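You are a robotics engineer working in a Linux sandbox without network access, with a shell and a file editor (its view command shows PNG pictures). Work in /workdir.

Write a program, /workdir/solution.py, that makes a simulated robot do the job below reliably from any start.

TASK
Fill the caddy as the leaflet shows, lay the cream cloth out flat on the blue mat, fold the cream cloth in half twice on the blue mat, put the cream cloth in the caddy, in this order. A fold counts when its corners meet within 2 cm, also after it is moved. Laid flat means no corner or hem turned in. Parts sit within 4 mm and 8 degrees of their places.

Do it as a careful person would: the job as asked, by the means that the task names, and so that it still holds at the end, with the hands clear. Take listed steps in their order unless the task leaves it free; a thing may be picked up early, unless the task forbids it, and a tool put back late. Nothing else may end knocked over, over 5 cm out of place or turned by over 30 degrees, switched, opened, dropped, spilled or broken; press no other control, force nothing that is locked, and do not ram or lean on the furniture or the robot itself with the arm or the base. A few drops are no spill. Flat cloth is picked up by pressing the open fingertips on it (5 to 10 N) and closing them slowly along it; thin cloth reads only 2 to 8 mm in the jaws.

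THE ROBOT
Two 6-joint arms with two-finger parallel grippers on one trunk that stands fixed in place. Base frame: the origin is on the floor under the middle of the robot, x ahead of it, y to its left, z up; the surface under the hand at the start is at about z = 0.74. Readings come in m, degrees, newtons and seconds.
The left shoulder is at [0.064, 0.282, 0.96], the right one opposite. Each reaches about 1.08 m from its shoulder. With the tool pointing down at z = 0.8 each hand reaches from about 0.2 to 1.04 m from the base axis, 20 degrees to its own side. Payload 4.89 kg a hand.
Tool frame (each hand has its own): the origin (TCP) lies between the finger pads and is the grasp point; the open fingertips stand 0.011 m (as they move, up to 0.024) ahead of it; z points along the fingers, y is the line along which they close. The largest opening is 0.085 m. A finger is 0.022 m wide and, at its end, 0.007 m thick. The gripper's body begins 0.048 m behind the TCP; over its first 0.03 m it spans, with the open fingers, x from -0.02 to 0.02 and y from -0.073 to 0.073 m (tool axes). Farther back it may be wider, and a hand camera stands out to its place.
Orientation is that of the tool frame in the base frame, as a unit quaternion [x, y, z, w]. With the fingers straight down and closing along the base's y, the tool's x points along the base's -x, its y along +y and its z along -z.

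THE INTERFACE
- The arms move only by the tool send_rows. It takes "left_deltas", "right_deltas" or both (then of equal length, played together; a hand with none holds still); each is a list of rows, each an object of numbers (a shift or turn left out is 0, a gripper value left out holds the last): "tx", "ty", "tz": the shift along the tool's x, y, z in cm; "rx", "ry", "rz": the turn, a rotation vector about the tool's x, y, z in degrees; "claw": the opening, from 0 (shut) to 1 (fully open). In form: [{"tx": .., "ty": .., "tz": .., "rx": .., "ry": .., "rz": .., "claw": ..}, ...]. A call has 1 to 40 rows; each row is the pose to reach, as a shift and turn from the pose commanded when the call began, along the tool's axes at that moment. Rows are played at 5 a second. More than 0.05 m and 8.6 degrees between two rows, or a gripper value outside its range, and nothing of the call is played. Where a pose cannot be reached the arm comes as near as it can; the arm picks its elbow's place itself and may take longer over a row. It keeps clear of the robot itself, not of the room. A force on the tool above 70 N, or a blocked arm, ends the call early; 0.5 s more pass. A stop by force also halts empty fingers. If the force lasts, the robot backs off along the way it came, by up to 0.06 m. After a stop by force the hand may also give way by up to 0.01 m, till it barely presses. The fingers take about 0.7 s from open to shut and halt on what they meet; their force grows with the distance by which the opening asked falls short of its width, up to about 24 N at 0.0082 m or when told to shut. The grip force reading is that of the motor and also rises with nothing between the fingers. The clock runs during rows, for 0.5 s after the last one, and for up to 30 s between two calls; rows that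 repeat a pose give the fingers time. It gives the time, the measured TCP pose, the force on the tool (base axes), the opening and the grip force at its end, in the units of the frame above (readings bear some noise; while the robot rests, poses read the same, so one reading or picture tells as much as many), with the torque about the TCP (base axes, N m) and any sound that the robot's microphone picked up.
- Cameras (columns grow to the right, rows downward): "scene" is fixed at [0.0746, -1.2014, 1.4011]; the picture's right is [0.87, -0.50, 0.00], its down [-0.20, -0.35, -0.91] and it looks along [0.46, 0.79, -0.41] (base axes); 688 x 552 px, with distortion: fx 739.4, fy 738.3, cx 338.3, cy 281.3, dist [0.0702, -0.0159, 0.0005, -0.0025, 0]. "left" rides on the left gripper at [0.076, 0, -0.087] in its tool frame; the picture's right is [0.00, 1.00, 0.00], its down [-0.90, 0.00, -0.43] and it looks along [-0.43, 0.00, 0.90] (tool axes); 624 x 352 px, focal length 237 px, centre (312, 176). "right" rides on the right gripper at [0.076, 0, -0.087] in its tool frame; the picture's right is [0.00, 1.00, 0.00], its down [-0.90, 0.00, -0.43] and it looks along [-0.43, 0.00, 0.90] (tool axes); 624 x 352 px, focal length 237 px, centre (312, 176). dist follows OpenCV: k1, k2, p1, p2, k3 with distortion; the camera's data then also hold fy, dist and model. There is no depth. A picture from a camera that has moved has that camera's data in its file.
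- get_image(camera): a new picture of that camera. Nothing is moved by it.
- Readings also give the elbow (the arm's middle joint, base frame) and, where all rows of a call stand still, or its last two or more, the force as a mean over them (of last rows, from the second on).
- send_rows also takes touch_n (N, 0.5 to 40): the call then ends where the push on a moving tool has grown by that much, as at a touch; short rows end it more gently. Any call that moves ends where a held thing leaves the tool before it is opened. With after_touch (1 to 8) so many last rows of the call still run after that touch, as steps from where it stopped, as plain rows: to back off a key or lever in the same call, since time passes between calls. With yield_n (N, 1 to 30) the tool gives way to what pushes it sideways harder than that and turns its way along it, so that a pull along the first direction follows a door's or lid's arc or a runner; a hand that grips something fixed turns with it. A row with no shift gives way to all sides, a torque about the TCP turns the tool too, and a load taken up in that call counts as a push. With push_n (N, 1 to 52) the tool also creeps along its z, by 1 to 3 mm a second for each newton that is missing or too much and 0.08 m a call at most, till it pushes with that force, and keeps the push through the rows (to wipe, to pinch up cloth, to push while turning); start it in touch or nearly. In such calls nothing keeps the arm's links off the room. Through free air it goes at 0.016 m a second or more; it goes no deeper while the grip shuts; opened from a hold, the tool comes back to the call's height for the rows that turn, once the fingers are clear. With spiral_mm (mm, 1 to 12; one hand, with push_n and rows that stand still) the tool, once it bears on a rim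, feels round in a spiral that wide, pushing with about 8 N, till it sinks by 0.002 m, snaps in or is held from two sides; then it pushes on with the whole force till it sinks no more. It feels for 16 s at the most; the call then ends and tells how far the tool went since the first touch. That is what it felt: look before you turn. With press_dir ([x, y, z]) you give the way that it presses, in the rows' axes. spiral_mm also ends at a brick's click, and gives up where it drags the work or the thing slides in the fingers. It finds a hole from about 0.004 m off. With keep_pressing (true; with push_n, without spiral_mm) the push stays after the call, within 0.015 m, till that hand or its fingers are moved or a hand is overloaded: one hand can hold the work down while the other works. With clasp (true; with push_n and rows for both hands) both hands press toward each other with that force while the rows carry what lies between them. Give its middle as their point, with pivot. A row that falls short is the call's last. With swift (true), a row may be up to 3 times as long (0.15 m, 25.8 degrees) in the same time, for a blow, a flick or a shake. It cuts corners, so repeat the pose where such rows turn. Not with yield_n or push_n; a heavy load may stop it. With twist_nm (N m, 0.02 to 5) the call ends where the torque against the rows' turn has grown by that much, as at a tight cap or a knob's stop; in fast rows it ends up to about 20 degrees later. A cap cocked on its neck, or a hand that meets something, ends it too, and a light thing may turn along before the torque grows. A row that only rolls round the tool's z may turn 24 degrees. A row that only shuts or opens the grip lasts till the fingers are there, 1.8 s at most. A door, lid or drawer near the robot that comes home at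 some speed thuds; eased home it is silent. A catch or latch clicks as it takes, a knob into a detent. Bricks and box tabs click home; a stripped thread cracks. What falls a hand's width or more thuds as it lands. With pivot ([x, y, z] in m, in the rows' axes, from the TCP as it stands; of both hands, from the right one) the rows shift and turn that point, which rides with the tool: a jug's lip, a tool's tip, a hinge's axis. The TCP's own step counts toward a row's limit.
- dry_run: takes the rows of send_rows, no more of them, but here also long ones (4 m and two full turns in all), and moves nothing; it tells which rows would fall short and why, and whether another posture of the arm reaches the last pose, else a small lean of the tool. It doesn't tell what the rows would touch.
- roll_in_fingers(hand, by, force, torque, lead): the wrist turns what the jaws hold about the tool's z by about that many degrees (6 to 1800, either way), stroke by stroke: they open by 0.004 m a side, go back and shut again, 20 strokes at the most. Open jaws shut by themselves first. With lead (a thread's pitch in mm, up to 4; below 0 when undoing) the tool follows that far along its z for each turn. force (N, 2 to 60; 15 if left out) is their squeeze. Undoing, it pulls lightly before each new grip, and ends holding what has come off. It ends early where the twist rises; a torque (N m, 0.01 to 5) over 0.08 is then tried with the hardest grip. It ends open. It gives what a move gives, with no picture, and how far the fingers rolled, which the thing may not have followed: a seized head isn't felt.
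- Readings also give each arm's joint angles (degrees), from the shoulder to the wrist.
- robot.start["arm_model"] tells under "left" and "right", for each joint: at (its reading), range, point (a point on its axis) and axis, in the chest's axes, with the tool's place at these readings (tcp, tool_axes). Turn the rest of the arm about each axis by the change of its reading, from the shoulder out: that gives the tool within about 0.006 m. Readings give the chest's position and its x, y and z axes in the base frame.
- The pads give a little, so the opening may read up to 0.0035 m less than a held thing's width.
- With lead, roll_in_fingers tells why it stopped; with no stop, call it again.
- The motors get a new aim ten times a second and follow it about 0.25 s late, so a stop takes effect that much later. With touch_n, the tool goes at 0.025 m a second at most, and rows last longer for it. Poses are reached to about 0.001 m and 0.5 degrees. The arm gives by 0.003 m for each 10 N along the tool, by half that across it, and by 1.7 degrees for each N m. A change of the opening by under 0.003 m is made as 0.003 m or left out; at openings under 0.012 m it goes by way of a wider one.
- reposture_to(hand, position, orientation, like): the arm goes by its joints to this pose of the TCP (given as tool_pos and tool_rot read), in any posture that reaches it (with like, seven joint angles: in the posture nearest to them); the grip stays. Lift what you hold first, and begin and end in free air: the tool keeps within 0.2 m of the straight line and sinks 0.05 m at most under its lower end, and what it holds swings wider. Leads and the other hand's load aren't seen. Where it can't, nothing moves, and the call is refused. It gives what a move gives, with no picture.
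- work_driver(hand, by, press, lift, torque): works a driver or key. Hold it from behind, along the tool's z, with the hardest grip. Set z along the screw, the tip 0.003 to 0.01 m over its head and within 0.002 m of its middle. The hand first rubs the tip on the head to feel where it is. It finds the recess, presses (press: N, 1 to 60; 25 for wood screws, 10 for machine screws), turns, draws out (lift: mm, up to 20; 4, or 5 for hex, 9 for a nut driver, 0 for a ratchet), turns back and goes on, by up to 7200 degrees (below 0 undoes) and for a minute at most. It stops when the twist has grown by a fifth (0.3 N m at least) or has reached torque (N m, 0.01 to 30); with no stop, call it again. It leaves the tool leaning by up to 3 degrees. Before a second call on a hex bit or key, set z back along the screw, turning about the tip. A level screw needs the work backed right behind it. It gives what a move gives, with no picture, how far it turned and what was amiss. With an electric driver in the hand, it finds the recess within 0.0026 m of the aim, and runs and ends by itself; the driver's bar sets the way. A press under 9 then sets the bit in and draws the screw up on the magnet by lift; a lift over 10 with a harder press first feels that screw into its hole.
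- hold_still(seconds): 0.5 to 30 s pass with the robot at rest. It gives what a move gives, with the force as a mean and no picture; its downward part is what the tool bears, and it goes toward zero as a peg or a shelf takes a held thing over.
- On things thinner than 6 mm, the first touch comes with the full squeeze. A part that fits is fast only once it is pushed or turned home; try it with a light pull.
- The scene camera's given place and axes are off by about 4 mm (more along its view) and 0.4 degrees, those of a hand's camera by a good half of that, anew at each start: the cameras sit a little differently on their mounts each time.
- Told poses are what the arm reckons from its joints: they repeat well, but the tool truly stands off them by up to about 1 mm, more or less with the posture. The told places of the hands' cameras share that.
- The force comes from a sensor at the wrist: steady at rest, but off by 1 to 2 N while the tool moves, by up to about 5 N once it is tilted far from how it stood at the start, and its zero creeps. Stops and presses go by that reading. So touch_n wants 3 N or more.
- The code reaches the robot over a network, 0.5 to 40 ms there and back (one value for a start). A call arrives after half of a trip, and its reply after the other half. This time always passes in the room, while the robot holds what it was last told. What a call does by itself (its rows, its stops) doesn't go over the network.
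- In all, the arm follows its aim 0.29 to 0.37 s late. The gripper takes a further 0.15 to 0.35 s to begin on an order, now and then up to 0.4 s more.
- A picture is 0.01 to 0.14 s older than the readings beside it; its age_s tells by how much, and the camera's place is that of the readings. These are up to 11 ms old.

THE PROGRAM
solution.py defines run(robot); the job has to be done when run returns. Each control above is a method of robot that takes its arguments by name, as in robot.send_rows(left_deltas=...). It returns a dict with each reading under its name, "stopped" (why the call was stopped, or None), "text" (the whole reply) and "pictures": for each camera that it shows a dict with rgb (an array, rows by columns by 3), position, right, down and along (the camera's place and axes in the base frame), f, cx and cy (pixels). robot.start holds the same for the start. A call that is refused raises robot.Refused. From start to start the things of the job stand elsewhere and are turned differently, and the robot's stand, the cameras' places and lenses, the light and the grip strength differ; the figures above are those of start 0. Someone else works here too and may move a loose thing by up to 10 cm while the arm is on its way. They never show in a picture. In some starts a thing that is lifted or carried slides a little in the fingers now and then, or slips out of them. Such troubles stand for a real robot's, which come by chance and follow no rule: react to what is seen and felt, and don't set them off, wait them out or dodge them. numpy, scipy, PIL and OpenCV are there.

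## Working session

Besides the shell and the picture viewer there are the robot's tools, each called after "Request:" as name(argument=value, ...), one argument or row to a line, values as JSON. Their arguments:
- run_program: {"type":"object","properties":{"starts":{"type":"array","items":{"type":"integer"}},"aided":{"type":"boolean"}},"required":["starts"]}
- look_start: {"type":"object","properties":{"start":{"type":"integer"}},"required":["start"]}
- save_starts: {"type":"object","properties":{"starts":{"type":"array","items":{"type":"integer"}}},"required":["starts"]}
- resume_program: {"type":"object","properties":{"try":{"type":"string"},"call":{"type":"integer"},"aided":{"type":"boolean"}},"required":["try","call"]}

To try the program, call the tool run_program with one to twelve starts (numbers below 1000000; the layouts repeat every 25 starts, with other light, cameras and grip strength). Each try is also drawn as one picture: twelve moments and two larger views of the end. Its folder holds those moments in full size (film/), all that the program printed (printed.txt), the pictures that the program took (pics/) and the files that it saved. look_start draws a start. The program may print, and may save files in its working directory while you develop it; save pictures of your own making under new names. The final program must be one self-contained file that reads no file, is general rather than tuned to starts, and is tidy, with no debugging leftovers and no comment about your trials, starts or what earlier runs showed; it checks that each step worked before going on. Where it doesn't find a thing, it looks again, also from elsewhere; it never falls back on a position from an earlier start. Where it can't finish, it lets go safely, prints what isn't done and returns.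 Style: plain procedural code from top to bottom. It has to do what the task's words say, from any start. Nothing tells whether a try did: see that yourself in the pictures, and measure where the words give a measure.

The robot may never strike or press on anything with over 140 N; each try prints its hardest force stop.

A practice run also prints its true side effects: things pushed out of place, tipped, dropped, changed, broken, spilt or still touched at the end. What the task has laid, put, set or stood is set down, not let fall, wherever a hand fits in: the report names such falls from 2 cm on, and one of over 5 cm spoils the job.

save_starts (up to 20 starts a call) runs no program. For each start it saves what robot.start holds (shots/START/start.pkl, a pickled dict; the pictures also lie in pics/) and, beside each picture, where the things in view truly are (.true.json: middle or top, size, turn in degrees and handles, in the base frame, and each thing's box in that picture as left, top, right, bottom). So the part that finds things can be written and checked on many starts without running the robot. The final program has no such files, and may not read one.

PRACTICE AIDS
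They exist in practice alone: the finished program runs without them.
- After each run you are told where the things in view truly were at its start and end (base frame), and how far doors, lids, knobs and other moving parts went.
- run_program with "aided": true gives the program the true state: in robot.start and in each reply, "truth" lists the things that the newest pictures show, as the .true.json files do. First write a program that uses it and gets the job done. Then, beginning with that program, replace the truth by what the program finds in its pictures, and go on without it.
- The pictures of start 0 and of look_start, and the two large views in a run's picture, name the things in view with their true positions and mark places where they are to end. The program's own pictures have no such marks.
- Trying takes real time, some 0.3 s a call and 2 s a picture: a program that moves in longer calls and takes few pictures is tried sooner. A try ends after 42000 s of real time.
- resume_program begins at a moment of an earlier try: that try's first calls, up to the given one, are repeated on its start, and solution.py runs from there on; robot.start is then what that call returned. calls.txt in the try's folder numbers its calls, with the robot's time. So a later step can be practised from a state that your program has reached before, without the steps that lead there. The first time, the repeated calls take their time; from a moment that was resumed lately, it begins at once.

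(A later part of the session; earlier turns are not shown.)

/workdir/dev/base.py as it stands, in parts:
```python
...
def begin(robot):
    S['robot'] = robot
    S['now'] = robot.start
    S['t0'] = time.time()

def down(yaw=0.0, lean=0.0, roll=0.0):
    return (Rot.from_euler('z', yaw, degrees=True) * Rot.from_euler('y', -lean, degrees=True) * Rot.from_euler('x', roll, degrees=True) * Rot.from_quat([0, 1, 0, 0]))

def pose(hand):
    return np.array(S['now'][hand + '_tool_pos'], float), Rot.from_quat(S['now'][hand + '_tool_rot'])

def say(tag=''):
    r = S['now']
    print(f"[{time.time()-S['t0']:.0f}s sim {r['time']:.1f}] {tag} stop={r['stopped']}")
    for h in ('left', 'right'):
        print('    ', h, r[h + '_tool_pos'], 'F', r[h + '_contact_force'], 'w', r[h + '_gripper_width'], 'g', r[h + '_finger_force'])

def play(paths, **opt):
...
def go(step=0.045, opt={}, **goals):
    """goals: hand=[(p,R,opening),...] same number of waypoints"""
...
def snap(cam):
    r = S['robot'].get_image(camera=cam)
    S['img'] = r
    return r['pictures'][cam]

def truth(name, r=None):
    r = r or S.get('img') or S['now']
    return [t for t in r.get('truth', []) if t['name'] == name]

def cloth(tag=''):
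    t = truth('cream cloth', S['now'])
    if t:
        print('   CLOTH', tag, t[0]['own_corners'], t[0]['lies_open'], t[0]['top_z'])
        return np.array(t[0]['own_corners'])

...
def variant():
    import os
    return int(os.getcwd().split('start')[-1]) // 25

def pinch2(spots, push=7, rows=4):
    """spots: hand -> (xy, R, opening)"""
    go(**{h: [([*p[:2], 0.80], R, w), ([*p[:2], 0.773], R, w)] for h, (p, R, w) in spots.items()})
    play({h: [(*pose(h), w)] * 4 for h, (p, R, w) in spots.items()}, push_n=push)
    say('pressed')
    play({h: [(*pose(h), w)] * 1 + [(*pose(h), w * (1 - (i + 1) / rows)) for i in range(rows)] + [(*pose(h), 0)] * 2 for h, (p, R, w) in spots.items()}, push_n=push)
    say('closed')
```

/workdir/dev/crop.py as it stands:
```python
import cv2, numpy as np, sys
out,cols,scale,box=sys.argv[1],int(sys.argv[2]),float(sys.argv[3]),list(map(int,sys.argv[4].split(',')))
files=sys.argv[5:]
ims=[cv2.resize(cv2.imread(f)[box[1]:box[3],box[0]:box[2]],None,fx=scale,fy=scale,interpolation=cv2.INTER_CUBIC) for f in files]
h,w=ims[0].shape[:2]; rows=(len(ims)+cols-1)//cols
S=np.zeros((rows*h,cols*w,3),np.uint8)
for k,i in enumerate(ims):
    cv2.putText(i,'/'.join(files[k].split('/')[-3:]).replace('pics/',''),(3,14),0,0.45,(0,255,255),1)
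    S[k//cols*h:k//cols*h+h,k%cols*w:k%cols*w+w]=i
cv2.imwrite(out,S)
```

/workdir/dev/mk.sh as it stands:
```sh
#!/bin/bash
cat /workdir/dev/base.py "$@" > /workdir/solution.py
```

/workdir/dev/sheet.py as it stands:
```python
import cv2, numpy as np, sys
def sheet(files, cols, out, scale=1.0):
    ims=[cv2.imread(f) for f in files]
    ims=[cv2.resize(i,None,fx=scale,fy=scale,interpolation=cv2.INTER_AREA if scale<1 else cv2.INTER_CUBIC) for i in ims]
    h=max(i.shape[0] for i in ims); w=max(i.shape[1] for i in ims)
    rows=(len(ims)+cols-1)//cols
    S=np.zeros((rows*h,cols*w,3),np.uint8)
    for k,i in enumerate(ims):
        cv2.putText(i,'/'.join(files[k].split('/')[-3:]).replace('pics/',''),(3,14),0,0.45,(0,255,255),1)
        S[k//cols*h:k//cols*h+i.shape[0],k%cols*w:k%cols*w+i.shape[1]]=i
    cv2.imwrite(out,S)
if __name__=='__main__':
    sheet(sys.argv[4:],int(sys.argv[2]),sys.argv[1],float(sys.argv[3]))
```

View /workdir/view/a.png

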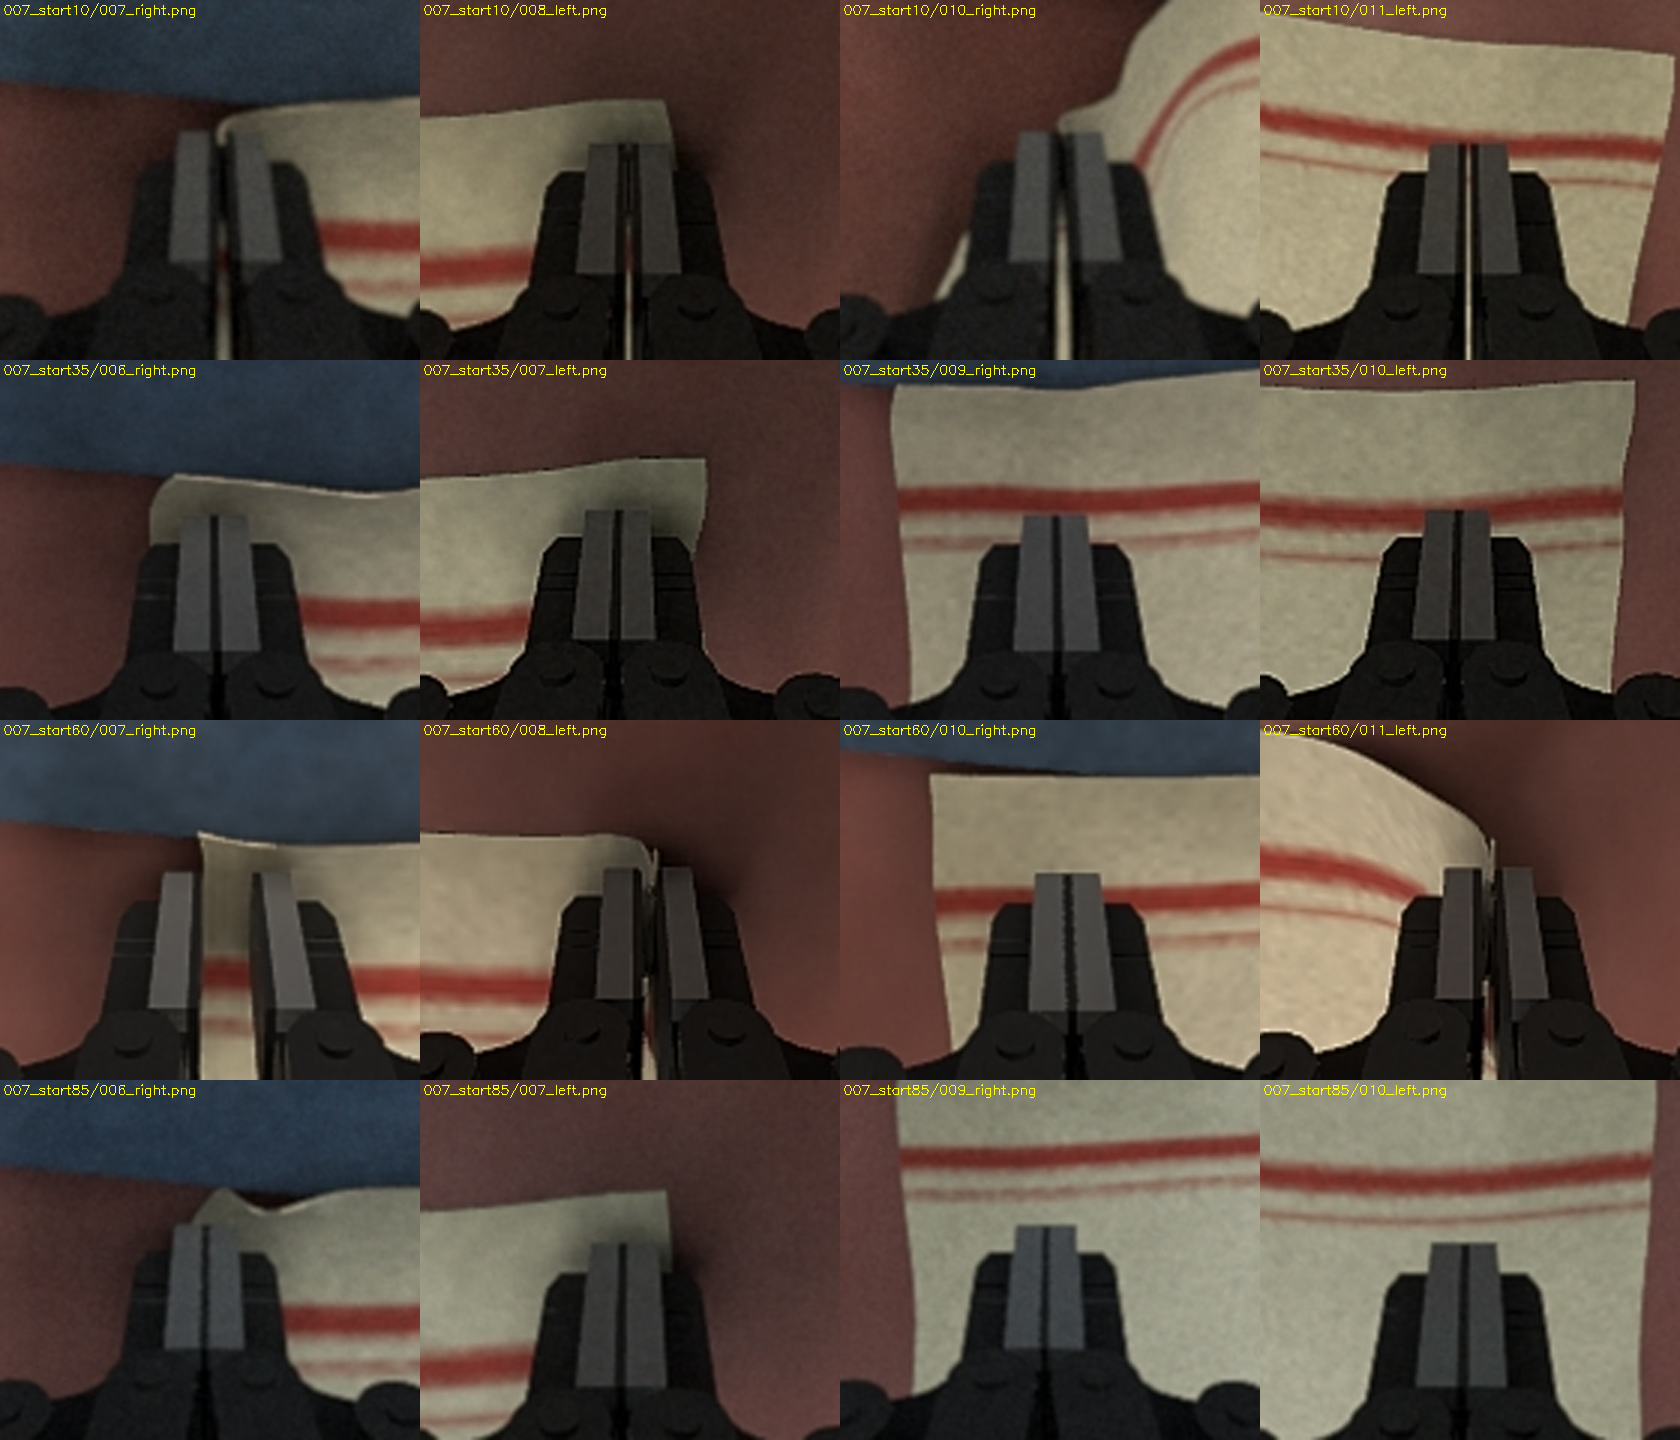

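```bash
cd /workdir
cat >> dev/base.py <<'E'

def lean_x(hand, a):
    return Rot.from_euler('y', -a, degrees=True) * down(90 if hand == 'right' else -90)

def tip(p, R, c=None):
    return (np.array(p, float) - R.apply([0, 0, 0.024]), R, c)

def seq(*L):
    return {h: [b[h] for b in L] for h in L[0]}

def overview(m, tag='end'):
    go(right=([m[0] + 0.06, m[1] - 0.05, 0.98], down(0, -20), 0.085), left=([m[0], m[1] + 0.3, 1.0], down(0, 0), 0.085))
    say(tag); C = cloth(); snap('right')
    return C
E
cat > dev/e6.py <<'E'

def run(robot):
    begin(robot)
    m = [0.675, -0.105]
    def both(x, z, a, c=None, d=0.149):
        return {h: tip([x, m[1] + s * d, z], lean_x(h, a), c) for h, s in (('right', -1), ('left', 1))}
    go(**seq(both(0.61, 0.80, 0, 0), both(0.61, 0.748, 0, 0)))
    say('down'); cloth()
    go(**both(0.50, 0.748, 0, 0), step=0.01)
    say('swept'); C = cloth(); snap('left'); snap('right')
    go(**both(0.50, 0.85, 0, 0))
    C = overview(m)
    a = C[1][:2] + [-0.019, 0.02]; b = C[0][:2] + [-0.019, -0.02]
    Ra, Rb = down(90), down(-90)
    go(right=([*a, 0.85], Ra), left=([*b, 0.85], Rb))
    pinch2(dict(right=(a, Ra, 0.032), left=(b, Rb, 0.032)))
    snap('right'); snap('left')
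    a1 = C[2][:2] + [0.019, 0.02]; b1 = C[3][:2] + [0.019, -0.02]
    W = []
    for t in np.linspace(0, 1, 13)[1:]:
        s = (1 - np.cos(np.pi * t)) / 2
        z = 0.745 + 0.10 * np.sin(np.pi * t) + 0.012 * t
        W.append(dict(right=tip([*(a + (a1 - a) * s), z], lean_x('right', 30 * t), 0), left=tip([*(b + (b1 - b) * s), z], lean_x('left', 30 * t), 0)))
    go(**seq(*W), step=0.02)
    say('folded'); cloth(); snap('right'); snap('left')
    play({h: [(*pose(h), 0.03)] * 2 for h in ('left', 'right')})
    cloth(); snap('right'); snap('left')
    go(**{h: [(pose(h)[0] + [-0.03, 0, 0.01], None), (pose(h)[0] + [-0.04, 0, 0.08], None)] for h in ('left', 'right')}, step=0.02)
    overview(m)
E
dev/mk.sh dev/e6.py
```

```text
(no output)
```

Request:
resume_program(
  try="runs/006_start10",
  call=31,
  aided=true,
)

```text
start 10: the program ran to its end; ended at 74 s after 22 calls; force stops 0; side effects: none; picture: runs/008_start10/film.png
truly, at the start (base frame, m): blue starch bottle middle [0.935, 0.313, 0.803], turned -83.0 degrees; yellow stain stick middle [0.968, 0.056, 0.786], turned -118.0 degrees; round clothes brush middle [0.963, 0.16, 0.793], turned -173.0 degrees; green lint roll middle [0.853, 0.287, 0.79], turned 57.0 degrees; orange stopper middle [0.831, 0.209, 0.752], turned -70.0 degrees; cream cloth middle [0.591, 0.257, 0.741], its own corners [[0.437, 0.417, 0.719], [0.464, 0.079, 0.741], [0.745, 0.101, 0.746], [0.709, 0.44, 0.741]], 100% lying open; blue mat top [0.675, -0.105, 0.744], turned -90.0 degrees; caddy top [0.623, -0.475, 0.744], turned -90.0 degrees; caddy middle [0.66, -0.475, 0.772], turned -90.0 degrees
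truly, at the end (base frame, m): blue starch bottle middle [0.935, 0.313, 0.803], turned -83.0 degrees; yellow stain stick middle [0.968, 0.056, 0.786], turned -118.0 degrees; round clothes brush middle [0.963, 0.16, 0.793], turned -173.0 degrees; green lint roll middle [0.853, 0.287, 0.79], turned 57.0 degrees; orange stopper middle [0.831, 0.209, 0.752], turned -70.0 degrees; cream cloth middle [0.63, -0.099, 0.749], its own corners [[0.577, 0.051, 0.766], [0.729, -0.239, 0.752], [0.56, -0.269, 0.749], [0.591, 0.061, 0.749]], 55% lying open; blue mat top [0.675, -0.105, 0.744], turned -90.0 degrees; caddy top [0.623, -0.475, 0.744], turned -90.0 degrees; leaflet middle [1.0, -0.237, 0.873], turned -109.0 degrees; caddy middle [0.66, -0.475, 0.772], turned -90.0 degrees
[3s sim 39.3] down stop=None
     left [0.6103, 0.0432, 0.7718] F [-0.8, -0.6, -0.6] w 0.0 g 25.5
     right [0.6094, -0.2537, 0.7718] F [0.0, -0.2, 0.3] w 0.0 g 25.7
   CLOTH  [[0.807, 0.065, 0.745], [0.799, -0.277, 0.746], [0.572, -0.276, 0.752], [0.58, 0.058, 0.748]] 0.91 0.759
[11s sim 42.4] swept stop=None
     left [0.4993, 0.0443, 0.7723] F [-0.3, 0.6, 0.5] w 0.0 g 26.2
     right [0.4997, -0.2542, 0.7713] F [0.4, -0.6, 0.5] w 0.0 g 24.7
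   CLOTH  [[0.807, 0.057, 0.745], [0.777, -0.284, 0.746], [0.521, -0.27, 0.767], [0.581, 0.056, 0.746]] 0.9 0.768
[17s sim 46.9] end stop=None
     left [0.6756, 0.1943, 1.0002] F [-0.7, 0.3, 0.1] w 0.0848 g 0.1
     right [0.7352, -0.1558, 0.9794] F [-0.2, -0.3, 0.4] w 0.0848 g 0.1
   CLOTH  [[0.807, 0.057, 0.745], [0.777, -0.284, 0.746], [0.538, -0.273, 0.764], [0.58, 0.056, 0.748]] 0.9 0.764
[24s sim 53.5] pressed stop=None
     left [0.7891, 0.0373, 0.7685] F [0.2, 1.4, 8.5] w 0.032 g 0.3
     right [0.7581, -0.2641, 0.7686] F [-1.6, -1.0, 10.1] w 0.0324 g 1.2
[51s sim 61.4] closed stop=None
     left [0.7881, 0.037, 0.7693] F [-0.7, -0.8, 7.7] w 0.002 g 24.8
     right [0.7583, -0.2636, 0.7694] F [-0.9, -0.5, 6.8] w 0.0 g 0.0
[72s sim 67.0] folded stop=None
     left [0.5874, 0.0358, 0.7766] F [-0.7, 1.0, 4.1] w 0.002 g 25.4
     right [0.5442, -0.2543, 0.7748] F [0.7, -0.6, -0.6] w 0.0 g 0.0
   CLOTH  [[0.601, 0.055, 0.755], [0.732, -0.237, 0.755], [0.563, -0.27, 0.748], [0.596, 0.063, 0.749]] 0.56 0.782
   CLOTH  [[0.589, 0.053, 0.768], [0.73, -0.238, 0.754], [0.558, -0.27, 0.747], [0.593, 0.061, 0.749]] 0.56 0.78
[87s sim 74.0] end stop=None
     left [0.6745, 0.1949, 1.0004] F [0.2, -0.4, -0.6] w 0.0852 g 0.0
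     right [0.7355, -0.1549, 0.9819] F [-0.3, -0.1, 0.8] w 0.0852 g 0.0
   CLOTH  [[0.577, 0.051, 0.766], [0.729, -0.239, 0.752], [0.56, -0.269, 0.749], [0.591, 0.061, 0.749]] 0.55 0.781
```

```bash
cd /workdir; R=runs/008_start10; tail -n 23 $R/calls.txt | tr '\n' ';';  python3 dev/sheet.py view/a.png 3 1 $(ls $R/pics/*.png | grep -v scene | tail -n 10)
```

```text
31 35.8 s send_rows;32 39.3 s send_rows;33 42.4 s send_rows;34 42.4 s get_image;35 42.5 s get_image;36 43.8 s send_rows;37 46.9 s send_rows;38 46.9 s get_image;39 50.0 s send_rows;40 52.0 s send_rows;41 53.5 s send_rows;42 61.4 s send_rows;43 61.4 s get_image;44 61.4 s get_image;45 67.0 s send_rows;46 67.0 s get_image;47 67.0 s get_image;48 68.7 s send_rows;49 68.8 s get_image;50 68.8 s get_image;51 70.7 s send_rows;52 74.0 s send_rows;53 74.1 s get_image;
```

View /workdir/view/a.png

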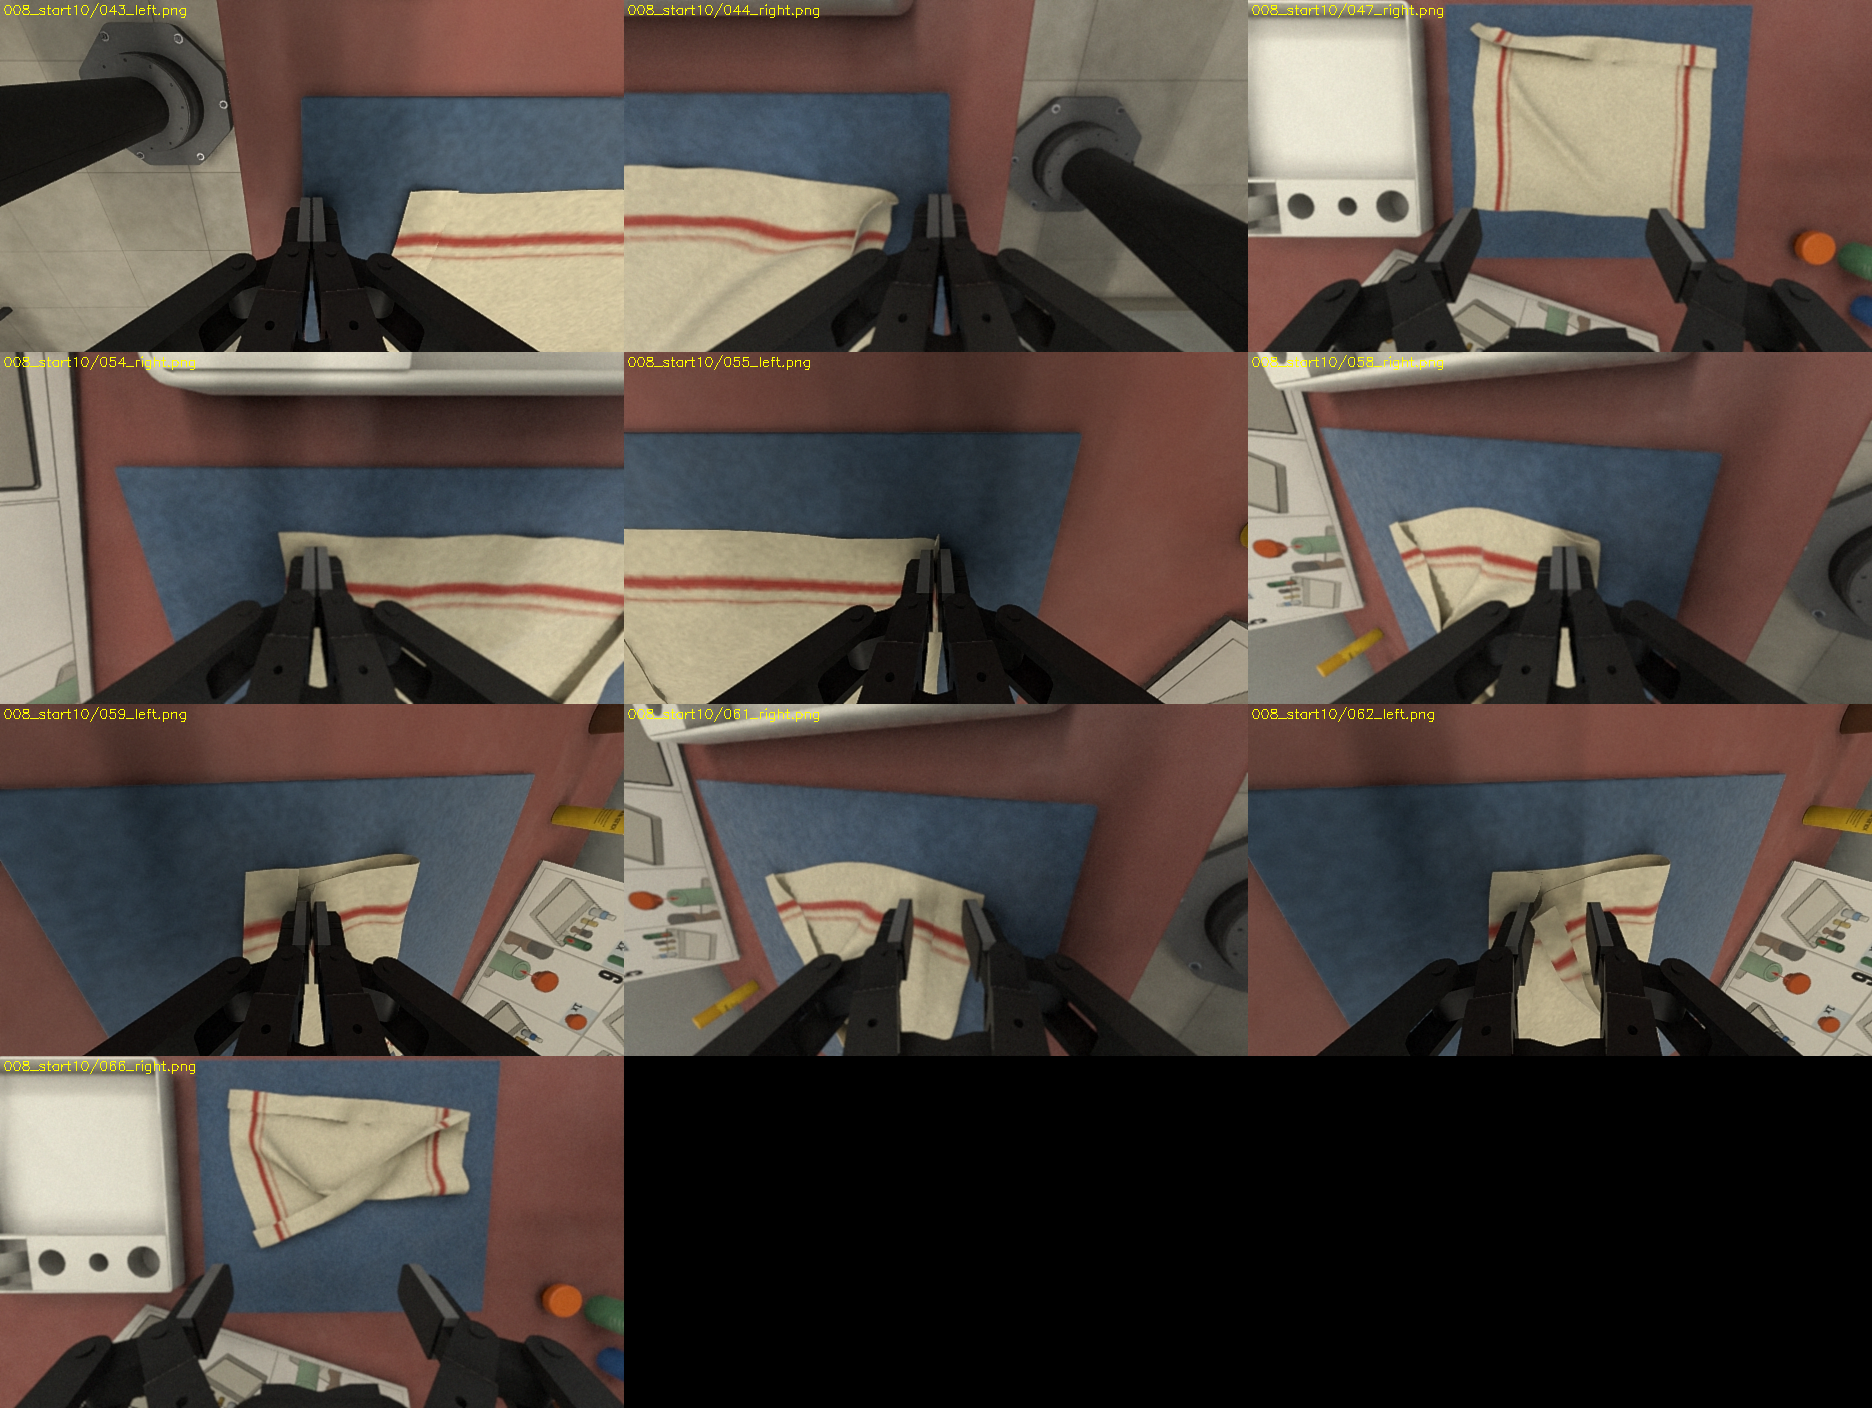

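```bash
cd /workdir
cat >> dev/base.py <<'E'

def pinch3(spots, floor, push=7, rows=3):
    """spots: hand -> (xy, R, opening)"""
    go(**{h: [tip([*p[:2], floor + 0.04], R, w), tip([*p[:2], floor + 0.004], R, w)] for h, (p, R, w) in spots.items()})
    play({h: [(*pose(h), w)] * 5 + [(*pose(h), w * (1 - (i + 1) / rows)) for i in range(rows)] + [(*pose(h), 0)] * 1 for h, (p, R, w) in spots.items()}, push_n=push)
    say('closed')
E
cat > dev/e7.py <<'E'

def run(robot):
    begin(robot)
    C = cloth()
    v = variant()
    apex, w = [(0.028, 0.034), (0.042, 0.04), (0.035, 0.04), (0.056, 0.04)][v]
    e = C[3][:2] - C[2][:2]; e /= np.linalg.norm(e); n = np.array([e[1], -e[0]])
    yaw = np.degrees(np.arctan2(n[1], n[0]))
    a = C[2][:2] - apex * n + 0.022 * e
    b = C[3][:2] - apex * n - 0.022 * e
    Ra, Rb = down(yaw + 90), down(yaw - 90)
    go(right=([*a, 0.90], Ra), left=([*b, 0.90], Rb))
    pinch3(dict(right=(a, Ra, w), left=(b, Rb, w)), 0.741)
    m = truth('blue mat', robot.start)[0]['top']
    d = np.linalg.norm(a - b) / 2 - 0.001
    def both(x, z, c=0, y=m[1]): return {h: tip([x, y + s * d, z], lean_x(h, 0), c) for h, s in (('right', -1), ('left', 1))}
    L = 0.282 - apex - 0.015
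    x0 = m[0] - 0.141
    go(**seq(dict(right=tip([*a, 0.77], Ra, 0), left=tip([*b, 0.77], Rb, 0)), both(0.55, 0.76 + L, y=(a[1] + b[1]) / 2), both(x0 - 0.06, 0.765 + L)), step=0.04)
    say('hang'); cloth(); snap('right'); snap('left')
    f = apex - 0.014
    go(**seq(both(x0 - 0.03, 0.745 + L), both(x0 + L - f - 0.04, 0.752 + f), both(x0 + L - 0.005, 0.752 + f)), step=0.025)
    say('laid'); cloth(); snap('right'); snap('left')
    go(**seq(both(x0 + L - 0.005 - f * 0.8, 0.748)), step=0.006)
    say('back'); cloth(); snap('right'); snap('left')
    play({h: [(*pose(h), 0)] * 4 + [(pose(h)[0] + [0.006 * (i + 1), 0, 0], pose(h)[1], 0.04 * (i + 1) / 4) for i in range(4)] for h in ('left', 'right')}, push_n=4)
    say('opened'); cloth(); snap('right'); snap('left')
    go(**{h: (pose(h)[0] + [0, 0, 0.08], None) for h in ('left', 'right')})
    overview(m)
E
dev/mk.sh dev/e7.py
```

```text
(no output)
```

Request:
run_program(
  starts=[10,35,60,85],
  aided=true,
)

```text
start 10: the program ran to its end; ended at 38 s after 18 calls; force stops 0; side effects: none; picture: runs/009_start10/film.png
truly, at the start (base frame, m): blue starch bottle middle [0.935, 0.313, 0.803], turned -83.0 degrees; yellow stain stick middle [0.968, 0.056, 0.786], turned -118.0 degrees; round clothes brush middle [0.963, 0.16, 0.793], turned -173.0 degrees; green lint roll middle [0.853, 0.287, 0.79], turned 57.0 degrees; orange stopper middle [0.831, 0.209, 0.752], turned -70.0 degrees; cream cloth middle [0.591, 0.257, 0.741], its own corners [[0.437, 0.417, 0.719], [0.464, 0.079, 0.741], [0.745, 0.101, 0.746], [0.709, 0.44, 0.741]], 100% lying open; blue mat top [0.675, -0.105, 0.744], turned -90.0 degrees; caddy top [0.623, -0.475, 0.744], turned -90.0 degrees; caddy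 middle [0.66, -0.475, 0.772], turned -90.0 degrees
truly, at the end (base frame, m): blue starch bottle middle [0.935, 0.313, 0.803], turned -83.0 degrees; yellow stain stick middle [0.968, 0.056, 0.786], turned -118.0 degrees; round clothes brush middle [0.963, 0.16, 0.793], turned -173.0 degrees; green lint roll middle [0.853, 0.287, 0.79], turned 57.0 degrees; orange stopper middle [0.831, 0.209, 0.752], turned -70.0 degrees; cream cloth middle [0.677, -0.097, 0.746], its own corners [[0.543, 0.086, 0.745], [0.53, -0.255, 0.745], [0.801, -0.272, 0.745], [0.804, 0.058, 0.745]], 94% lying open; blue mat top [0.675, -0.105, 0.744], turned -90.0 degrees; caddy top [0.623, -0.475, 0.744], turned -90.0 degrees; leaflet middle [1.0, -0.237, 0.873], turned -109.0 degrees; caddy middle [0.66, -0.475, 0.772], turned -90.0 degrees
   CLOTH  [[0.437, 0.417, 0.719], [0.464, 0.079, 0.741], [0.745, 0.101, 0.746], [0.709, 0.44, 0.741]] 1.0 0.746
[60s sim 18.3] closed stop=None
     left [0.6837, 0.4152, 0.7652] F [0.1, -2.0, 6.6] w 0.002 g 17.5
     right [0.7154, 0.1204, 0.7657] F [-0.1, -0.8, 7.0] w 0.0024 g 4.7
[84s sim 23.7] hang stop=None
     left [0.474, 0.0438, 1.0261] F [-0.2, 0.1, 0.6] w 0.002 g 17.3
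     right [0.473, -0.2508, 1.0262] F [0.2, -0.3, -0.1] w 0.0024 g 3.7
   CLOTH  [[0.463, 0.074, 0.762], [0.453, -0.266, 0.766], [0.486, -0.271, 1.001], [0.481, 0.064, 0.99]] 0.11 1.019
[104s sim 28.0] laid stop=None
     left [0.7687, 0.0423, 0.791] F [-0.8, -0.4, -0.6] w 0.002 g 16.7
     right [0.7683, -0.2532, 0.7902] F [0.2, -0.1, 0.2] w 0.0024 g 4.2
   CLOTH  [[0.531, 0.074, 0.745], [0.531, -0.268, 0.745], [0.781, -0.274, 0.765], [0.776, 0.063, 0.755]] 0.89 0.783
[113s sim 29.8] back stop=None
     left [0.7566, 0.0415, 0.7724] F [-0.7, -2.4, 1.1] w 0.002 g 16.8
     right [0.757, -0.2526, 0.7722] F [0.7, 1.6, 0.4] w 0.0024 g 4.0
   CLOTH  [[0.533, 0.081, 0.745], [0.532, -0.261, 0.745], [0.769, -0.274, 0.745], [0.771, 0.06, 0.745]] 0.87 0.766
[123s sim 32.2] opened stop=None
     left [0.7802, 0.0424, 0.7693] F [-0.2, 0.8, 0.3] w 0.0396 g 0.1
     right [0.7813, -0.2528, 0.7682] F [0.2, -0.4, 0.6] w 0.04 g 0.1
   CLOTH  [[0.543, 0.086, 0.745], [0.53, -0.255, 0.745], [0.801, -0.272, 0.745], [0.804, 0.058, 0.745]] 0.94 0.768
[128s sim 37.6] end stop=None
     left [0.6744, 0.1949, 1.0] F [-0.6, 0.5, 0.3] w 0.0852 g 0.0
     right [0.7349, -0.1549, 0.9803] F [0.1, -0.1, 0.7] w 0.0848 g 0.0
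   CLOTH  [[0.543, 0.086, 0.745], [0.53, -0.255, 0.745], [0.801, -0.272, 0.745], [0.804, 0.058, 0.745]] 0.94 0.768

start 35: the program ran to its end; ended at 27 s after 18 calls; force stops 0; side effects: none; picture: runs/009_start35/film.png
truly, at the start (base frame, m): blue starch bottle middle [0.935, 0.313, 0.803], turned -83.0 degrees; yellow stain stick middle [0.968, 0.056, 0.786], turned -118.0 degrees; round clothes brush middle [0.963, 0.159, 0.793], turned -173.0 degrees; green lint roll middle [0.853, 0.287, 0.79], turned 57.0 degrees; orange stopper middle [0.831, 0.208, 0.752], turned -70.0 degrees; cream cloth middle [0.591, 0.257, 0.741], its own corners [[0.437, 0.417, 0.719], [0.464, 0.078, 0.741], [0.745, 0.101, 0.746], [0.709, 0.44, 0.741]], 100% lying open; blue mat top [0.675, -0.105, 0.744], turned -90.0 degrees; caddy top [0.623, -0.475, 0.744], turned -90.0 degrees; caddy middle [0.66, -0.475, 0.772], turned -90.0 degrees; leaflet middle [1.0, -0.237, 0.873], turned -109.0 degrees
truly, at the end (base frame, m): blue starch bottle middle [0.935, 0.313, 0.803], turned -83.0 degrees; yellow stain stick middle [0.968, 0.056, 0.786], turned -118.0 degrees; round clothes brush middle [0.963, 0.159, 0.793], turned -173.0 degrees; green lint roll middle [0.853, 0.287, 0.79], turned 57.0 degrees; orange stopper middle [0.831, 0.208, 0.752], turned -70.0 degrees; cream cloth middle [0.673, -0.105, 0.747], its own corners [[0.54, 0.075, 0.745], [0.536, -0.266, 0.745], [0.765, -0.272, 0.745], [0.797, 0.058, 0.745]], 87% lying open; blue mat top [0.675, -0.105, 0.744], turned -90.0 degrees; caddy top [0.623, -0.475, 0.744], turned -90.0 degrees; leaflet middle [1.0, -0.237, 0.873], turned -109.0 degrees; caddy middle [0.66, -0.475, 0.772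], turned -90.0 degrees
   CLOTH  [[0.437, 0.417, 0.719], [0.464, 0.078, 0.741], [0.745, 0.101, 0.746], [0.709, 0.44, 0.741]] 1.0 0.746
[22s sim 10.2] closed stop=None
     left [0.6693, 0.4134, 0.765] F [0.6, -1.8, 6.3] w 0.002 g 33.7
     right [0.7014, 0.1193, 0.7654] F [-1.0, 0.5, 7.5] w 0.002 g 33.8
[41s sim 14.6] hang stop=None
     left [0.4752, 0.0419, 1.0117] F [0.0, -1.1, 0.0] w 0.002 g 33.9
     right [0.4769, -0.2546, 1.0114] F [0.6, 1.3, -0.6] w 0.002 g 33.5
   CLOTH  [[0.472, 0.071, 0.762], [0.49, -0.268, 0.768], [0.502, -0.272, 0.985], [0.481, 0.062, 0.961]] 0.13 1.005
[60s sim 18.4] laid stop=None
     left [0.7545, 0.0435, 0.8047] F [-0.4, -0.9, 0.2] w 0.002 g 33.0
     right [0.7539, -0.2524, 0.8036] F [-0.4, 0.2, 0.2] w 0.002 g 34.5
   CLOTH  [[0.535, 0.074, 0.745], [0.536, -0.268, 0.745], [0.779, -0.271, 0.777], [0.762, 0.064, 0.754]] 0.82 0.797
[70s sim 20.5] back stop=None
     left [0.7312, 0.0419, 0.7718] F [-0.5, -1.2, -0.3] w 0.002 g 33.9
     right [0.7321, -0.2519, 0.774] F [0.8, 2.9, 3.9] w 0.002 g 33.9
   CLOTH  [[0.536, 0.073, 0.745], [0.537, -0.268, 0.745], [0.757, -0.273, 0.747], [0.758, 0.061, 0.745]] 0.81 0.768
[82s sim 23.4] opened stop=None
     left [0.7558, 0.0421, 0.7679] F [-0.2, -0.3, 0.0] w 0.0396 g 0.0
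     right [0.7558, -0.2518, 0.7722] F [-0.4, 0.1, 0.2] w 0.0396 g 0.0
   CLOTH  [[0.54, 0.075, 0.745], [0.536, -0.266, 0.745], [0.765, -0.272, 0.745], [0.798, 0.059, 0.745]] 0.87 0.763
[87s sim 27.5] end stop=None
     left [0.6738, 0.1948, 0.9999] F [-0.1, -0.1, 0.0] w 0.0852 g 0.1
     right [0.7348, -0.1546, 0.9804] F [0.0, 0.1, -0.9] w 0.0852 g 0.0
   CLOTH  [[0.54, 0.075, 0.745], [0.536, -0.266, 0.745], [0.765, -0.272, 0.745], [0.797, 0.058, 0.745]] 0.87 0.765

start 60: the program ran to its end; ended at 33 s after 18 calls; force stops 0; side effects: none; picture: runs/009_start60/film.png
truly, at the start (base frame, m): blue starch bottle middle [0.935, 0.313, 0.803], turned -83.0 degrees; yellow stain stick middle [0.968, 0.056, 0.786], turned -118.0 degrees; round clothes brush middle [0.963, 0.159, 0.793], turned -173.0 degrees; green lint roll middle [0.853, 0.287, 0.79], turned 57.0 degrees; orange stopper middle [0.831, 0.208, 0.752], turned -70.0 degrees; cream cloth middle [0.591, 0.257, 0.741], its own corners [[0.437, 0.417, 0.719], [0.464, 0.078, 0.741], [0.745, 0.101, 0.746], [0.709, 0.44, 0.741]], 100% lying open; blue mat top [0.675, -0.105, 0.744], turned -90.0 degrees; caddy top [0.623, -0.475, 0.744], turned -90.0 degrees
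truly, at the end (base frame, m): blue starch bottle middle [0.935, 0.313, 0.803], turned -83.0 degrees; yellow stain stick middle [0.968, 0.056, 0.786], turned -118.0 degrees; round clothes brush middle [0.963, 0.159, 0.793], turned -173.0 degrees; green lint roll middle [0.853, 0.287, 0.79], turned 57.0 degrees; orange stopper middle [0.831, 0.208, 0.752], turned -70.0 degrees; cream cloth middle [0.681, -0.101, 0.746], its own corners [[0.554, 0.086, 0.745], [0.532, -0.255, 0.745], [0.798, -0.276, 0.745], [0.801, 0.049, 0.745]], 89% lying open; blue mat top [0.675, -0.105, 0.744], turned -90.0 degrees; caddy top [0.623, -0.475, 0.744], turned -90.0 degrees; leaflet middle [1.0, -0.237, 0.873], turned -109.0 degrees; caddy middle [0.66, -0.475, 0.772], turned -90.0 degrees
   CLOTH  [[0.437, 0.417, 0.719], [0.464, 0.078, 0.741], [0.745, 0.101, 0.746], [0.709, 0.44, 0.741]] 1.0 0.746
[41s sim 14.9] closed stop=None
     left [0.6772, 0.4157, 0.765] F [-1.5, -0.3, 7.0] w 0.0021 g 27.7
     right [0.7079, 0.1207, 0.7655] F [-0.3, 1.3, 7.0] w 0.0023 g 6.1
[62s sim 19.9] hang stop=None
     left [0.4728, 0.0447, 1.0196] F [-0.1, 0.0, -0.5] w 0.0021 g 28.3
     right [0.4753, -0.2519, 1.0203] F [0.6, 0.3, 0.3] w 0.0023 g 6.1
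   CLOTH  [[0.466, 0.083, 0.771], [0.466, -0.258, 0.76], [0.489, -0.275, 0.996], [0.483, 0.061, 0.969]] 0.09 1.013
[85s sim 24.8] laid stop=None
     left [0.7606, 0.0404, 0.798] F [0.2, -0.2, 0.1] w 0.0021 g 27.7
     right [0.7605, -0.2526, 0.797] F [-0.6, 0.5, 0.1] w 0.0023 g 6.3
   CLOTH  [[0.542, 0.083, 0.745], [0.524, -0.258, 0.745], [0.775, -0.275, 0.772], [0.771, 0.056, 0.747]] 0.86 0.79
[94s sim 26.6] back stop=None
     left [0.7443, 0.0423, 0.7716] F [-0.2, -0.1, 0.5] w 0.0021 g 27.5
     right [0.7449, -0.2522, 0.7724] F [-0.5, 0.3, 1.0] w 0.0023 g 5.7
   CLOTH  [[0.547, 0.084, 0.745], [0.53, -0.257, 0.745], [0.759, -0.276, 0.748], [0.774, 0.057, 0.745]] 0.81 0.766
[105s sim 28.8] opened stop=None
     left [0.7694, 0.0422, 0.7685] F [-0.3, 0.3, -0.3] w 0.0399 g 0.0
     right [0.7684, -0.2525, 0.7692] F [-0.6, 0.3, 0.5] w 0.0397 g 0.1
   CLOTH  [[0.554, 0.086, 0.745], [0.532, -0.255, 0.745], [0.802, -0.276, 0.746], [0.801, 0.049, 0.745]] 0.89 0.769
[111s sim 32.8] end stop=None
     left [0.6756, 0.1948, 1.0014] F [0.1, -0.1, -0.3] w 0.0853 g 0.1
     right [0.7356, -0.154, 0.9797] F [-0.4, 1.0, 0.2] w 0.0853 g 0.0
   CLOTH  [[0.554, 0.086, 0.745], [0.532, -0.255, 0.745], [0.798, -0.276, 0.745], [0.801, 0.049, 0.745]] 0.89 0.768

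start 85: the program ran to its end; ended at 30 s after 18 calls; force stops 0; side effects: none; picture: runs/009_start85/film.png
truly, at the start (base frame, m): blue starch bottle middle [0.935, 0.313, 0.803], turned -83.0 degrees; yellow stain stick middle [0.968, 0.056, 0.786], turned -118.0 degrees; round clothes brush middle [0.963, 0.159, 0.793], turned -173.0 degrees; green lint roll middle [0.853, 0.287, 0.79], turned 57.0 degrees; orange stopper middle [0.831, 0.208, 0.752], turned -70.0 degrees; cream cloth middle [0.591, 0.257, 0.741], its own corners [[0.437, 0.417, 0.719], [0.464, 0.078, 0.741], [0.745, 0.101, 0.746], [0.709, 0.44, 0.741]], 100% lying open; blue mat top [0.675, -0.105, 0.744], turned -90.0 degrees; caddy top [0.623, -0.475, 0.744], turned -90.0 degrees
truly, at the end (base frame, m): blue starch bottle middle [0.935, 0.313, 0.803], turned -83.0 degrees; yellow stain stick middle [0.968, 0.056, 0.786], turned -118.0 degrees; round clothes brush middle [0.963, 0.159, 0.793], turned -173.0 degrees; green lint roll middle [0.853, 0.287, 0.79], turned 57.0 degrees; orange stopper middle [0.831, 0.208, 0.752], turned -70.0 degrees; cream cloth middle [0.614, 0.066, 0.751], its own corners [[0.571, 0.053, 0.748], [0.489, 0.095, 0.744], [0.634, 0.124, 0.747], [0.767, 0.039, 0.745]], 34% lying open; blue mat top [0.675, -0.105, 0.744], turned -90.0 degrees; caddy top [0.623, -0.475, 0.744], turned -90.0 degrees; leaflet middle [1.0, -0.237, 0.873], turned -109.0 degrees; caddy middle [0.66, -0.475, 0.772], turned -90.0 degrees
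   CLOTH  [[0.437, 0.417, 0.719], [0.464, 0.078, 0.741], [0.745, 0.101, 0.746], [0.709, 0.44, 0.741]] 1.0 0.746
[35s sim 12.9] closed stop=None
     left [0.6568, 0.4122, 0.7649] F [-1.6, 0.2, 6.5] w 0.0025 g 4.6
     right [0.6867, 0.1181, 0.765] F [-1.5, -0.5, 8.6] w 0.0009 g 1.1
[40s sim 14.2] hang stop=stopped in row 4 (right hand): the held thing left the tool; the commanded pose is now the measured one
     left [0.6238, 0.4136, 0.8481] F [-0.5, 0.0, -0.7] w 0.0025 g 4.7
     right [0.6473, 0.1165, 0.8479] F [0.4, 0.0, -0.4] w 0.0003 g 0.0
   CLOTH  [[0.44, 0.433, 0.737], [0.489, 0.096, 0.744], [0.762, 0.153, 0.741], [0.613, 0.431, 0.785]] 0.83 0.837
[72s sim 21.2] laid stop=None
     left [0.7398, 0.0427, 0.8186] F [-0.3, 0.0, -0.7] w 0.0025 g 4.3
     right [0.7393, -0.2524, 0.8185] F [-0.1, 0.0, 0.0] w 0.0003 g 0.0
   CLOTH  [[0.57, 0.053, 0.748], [0.489, 0.095, 0.744], [0.634, 0.124, 0.751], [0.766, 0.058, 0.761]] 0.32 0.807
[86s sim 23.9] back stop=None
     left [0.7061, 0.0417, 0.7725] F [-0.9, -0.4, 0.1] w 0.0025 g 4.5
     right [0.706, -0.2524, 0.7722] F [-0.2, -0.6, 0.1] w 0.0003 g 0.0
   CLOTH  [[0.57, 0.053, 0.748], [0.489, 0.095, 0.744], [0.634, 0.124, 0.749], [0.749, 0.053, 0.745]] 0.33 0.771
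[96s sim 26.2] opened stop=None
     left [0.7303, 0.0424, 0.7683] F [-1.0, -0.6, -0.6] w 0.0403 g 0.2
     right [0.7298, -0.2529, 0.7664] F [-3.3, -0.5, 3.5] w 0.0409 g 0.4
   CLOTH  [[0.57, 0.053, 0.748], [0.489, 0.095, 0.744], [0.634, 0.124, 0.748], [0.767, 0.039, 0.745]] 0.34 0.77
[102s sim 30.3] end stop=None
     left [0.6754, 0.1946, 1.0002] F [-0.2, -0.8, -0.7] w 0.0853 g 0.0
     right [0.7346, -0.1542, 0.98] F [-0.8, -0.5, -1.6] w 0.0853 g 0.2
   CLOTH  [[0.571, 0.053, 0.748], [0.489, 0.095, 0.744], [0.634, 0.124, 0.747], [0.767, 0.039, 0.745]] 0.34 0.77
```

```bash
cd /workdir; python3 dev/crop.py view/a.png 6 1.5 212,120,412,290 $(for s in 10 35 60; do ls runs/009_start$s/pics/*.png | tail -n 7 | head -6; done); python3 dev/crop.py view/b.png 3 1.5 170,0,540,290 $(for s in 10 35 60; do ls runs/009_start$s/pics/*.png | tail -n 1; done); python3 -c "
import cv2,numpy as np
a=cv2.imread('view/a.png');b=cv2.imread('view/b.png')
b=np.pad(b,((0,0),(0,a.shape[1]-b.shape[1]),(0,0)))
cv2.imwrite('view/a.png',np.vstack([a,b]))"
```

```text
(no output)
```

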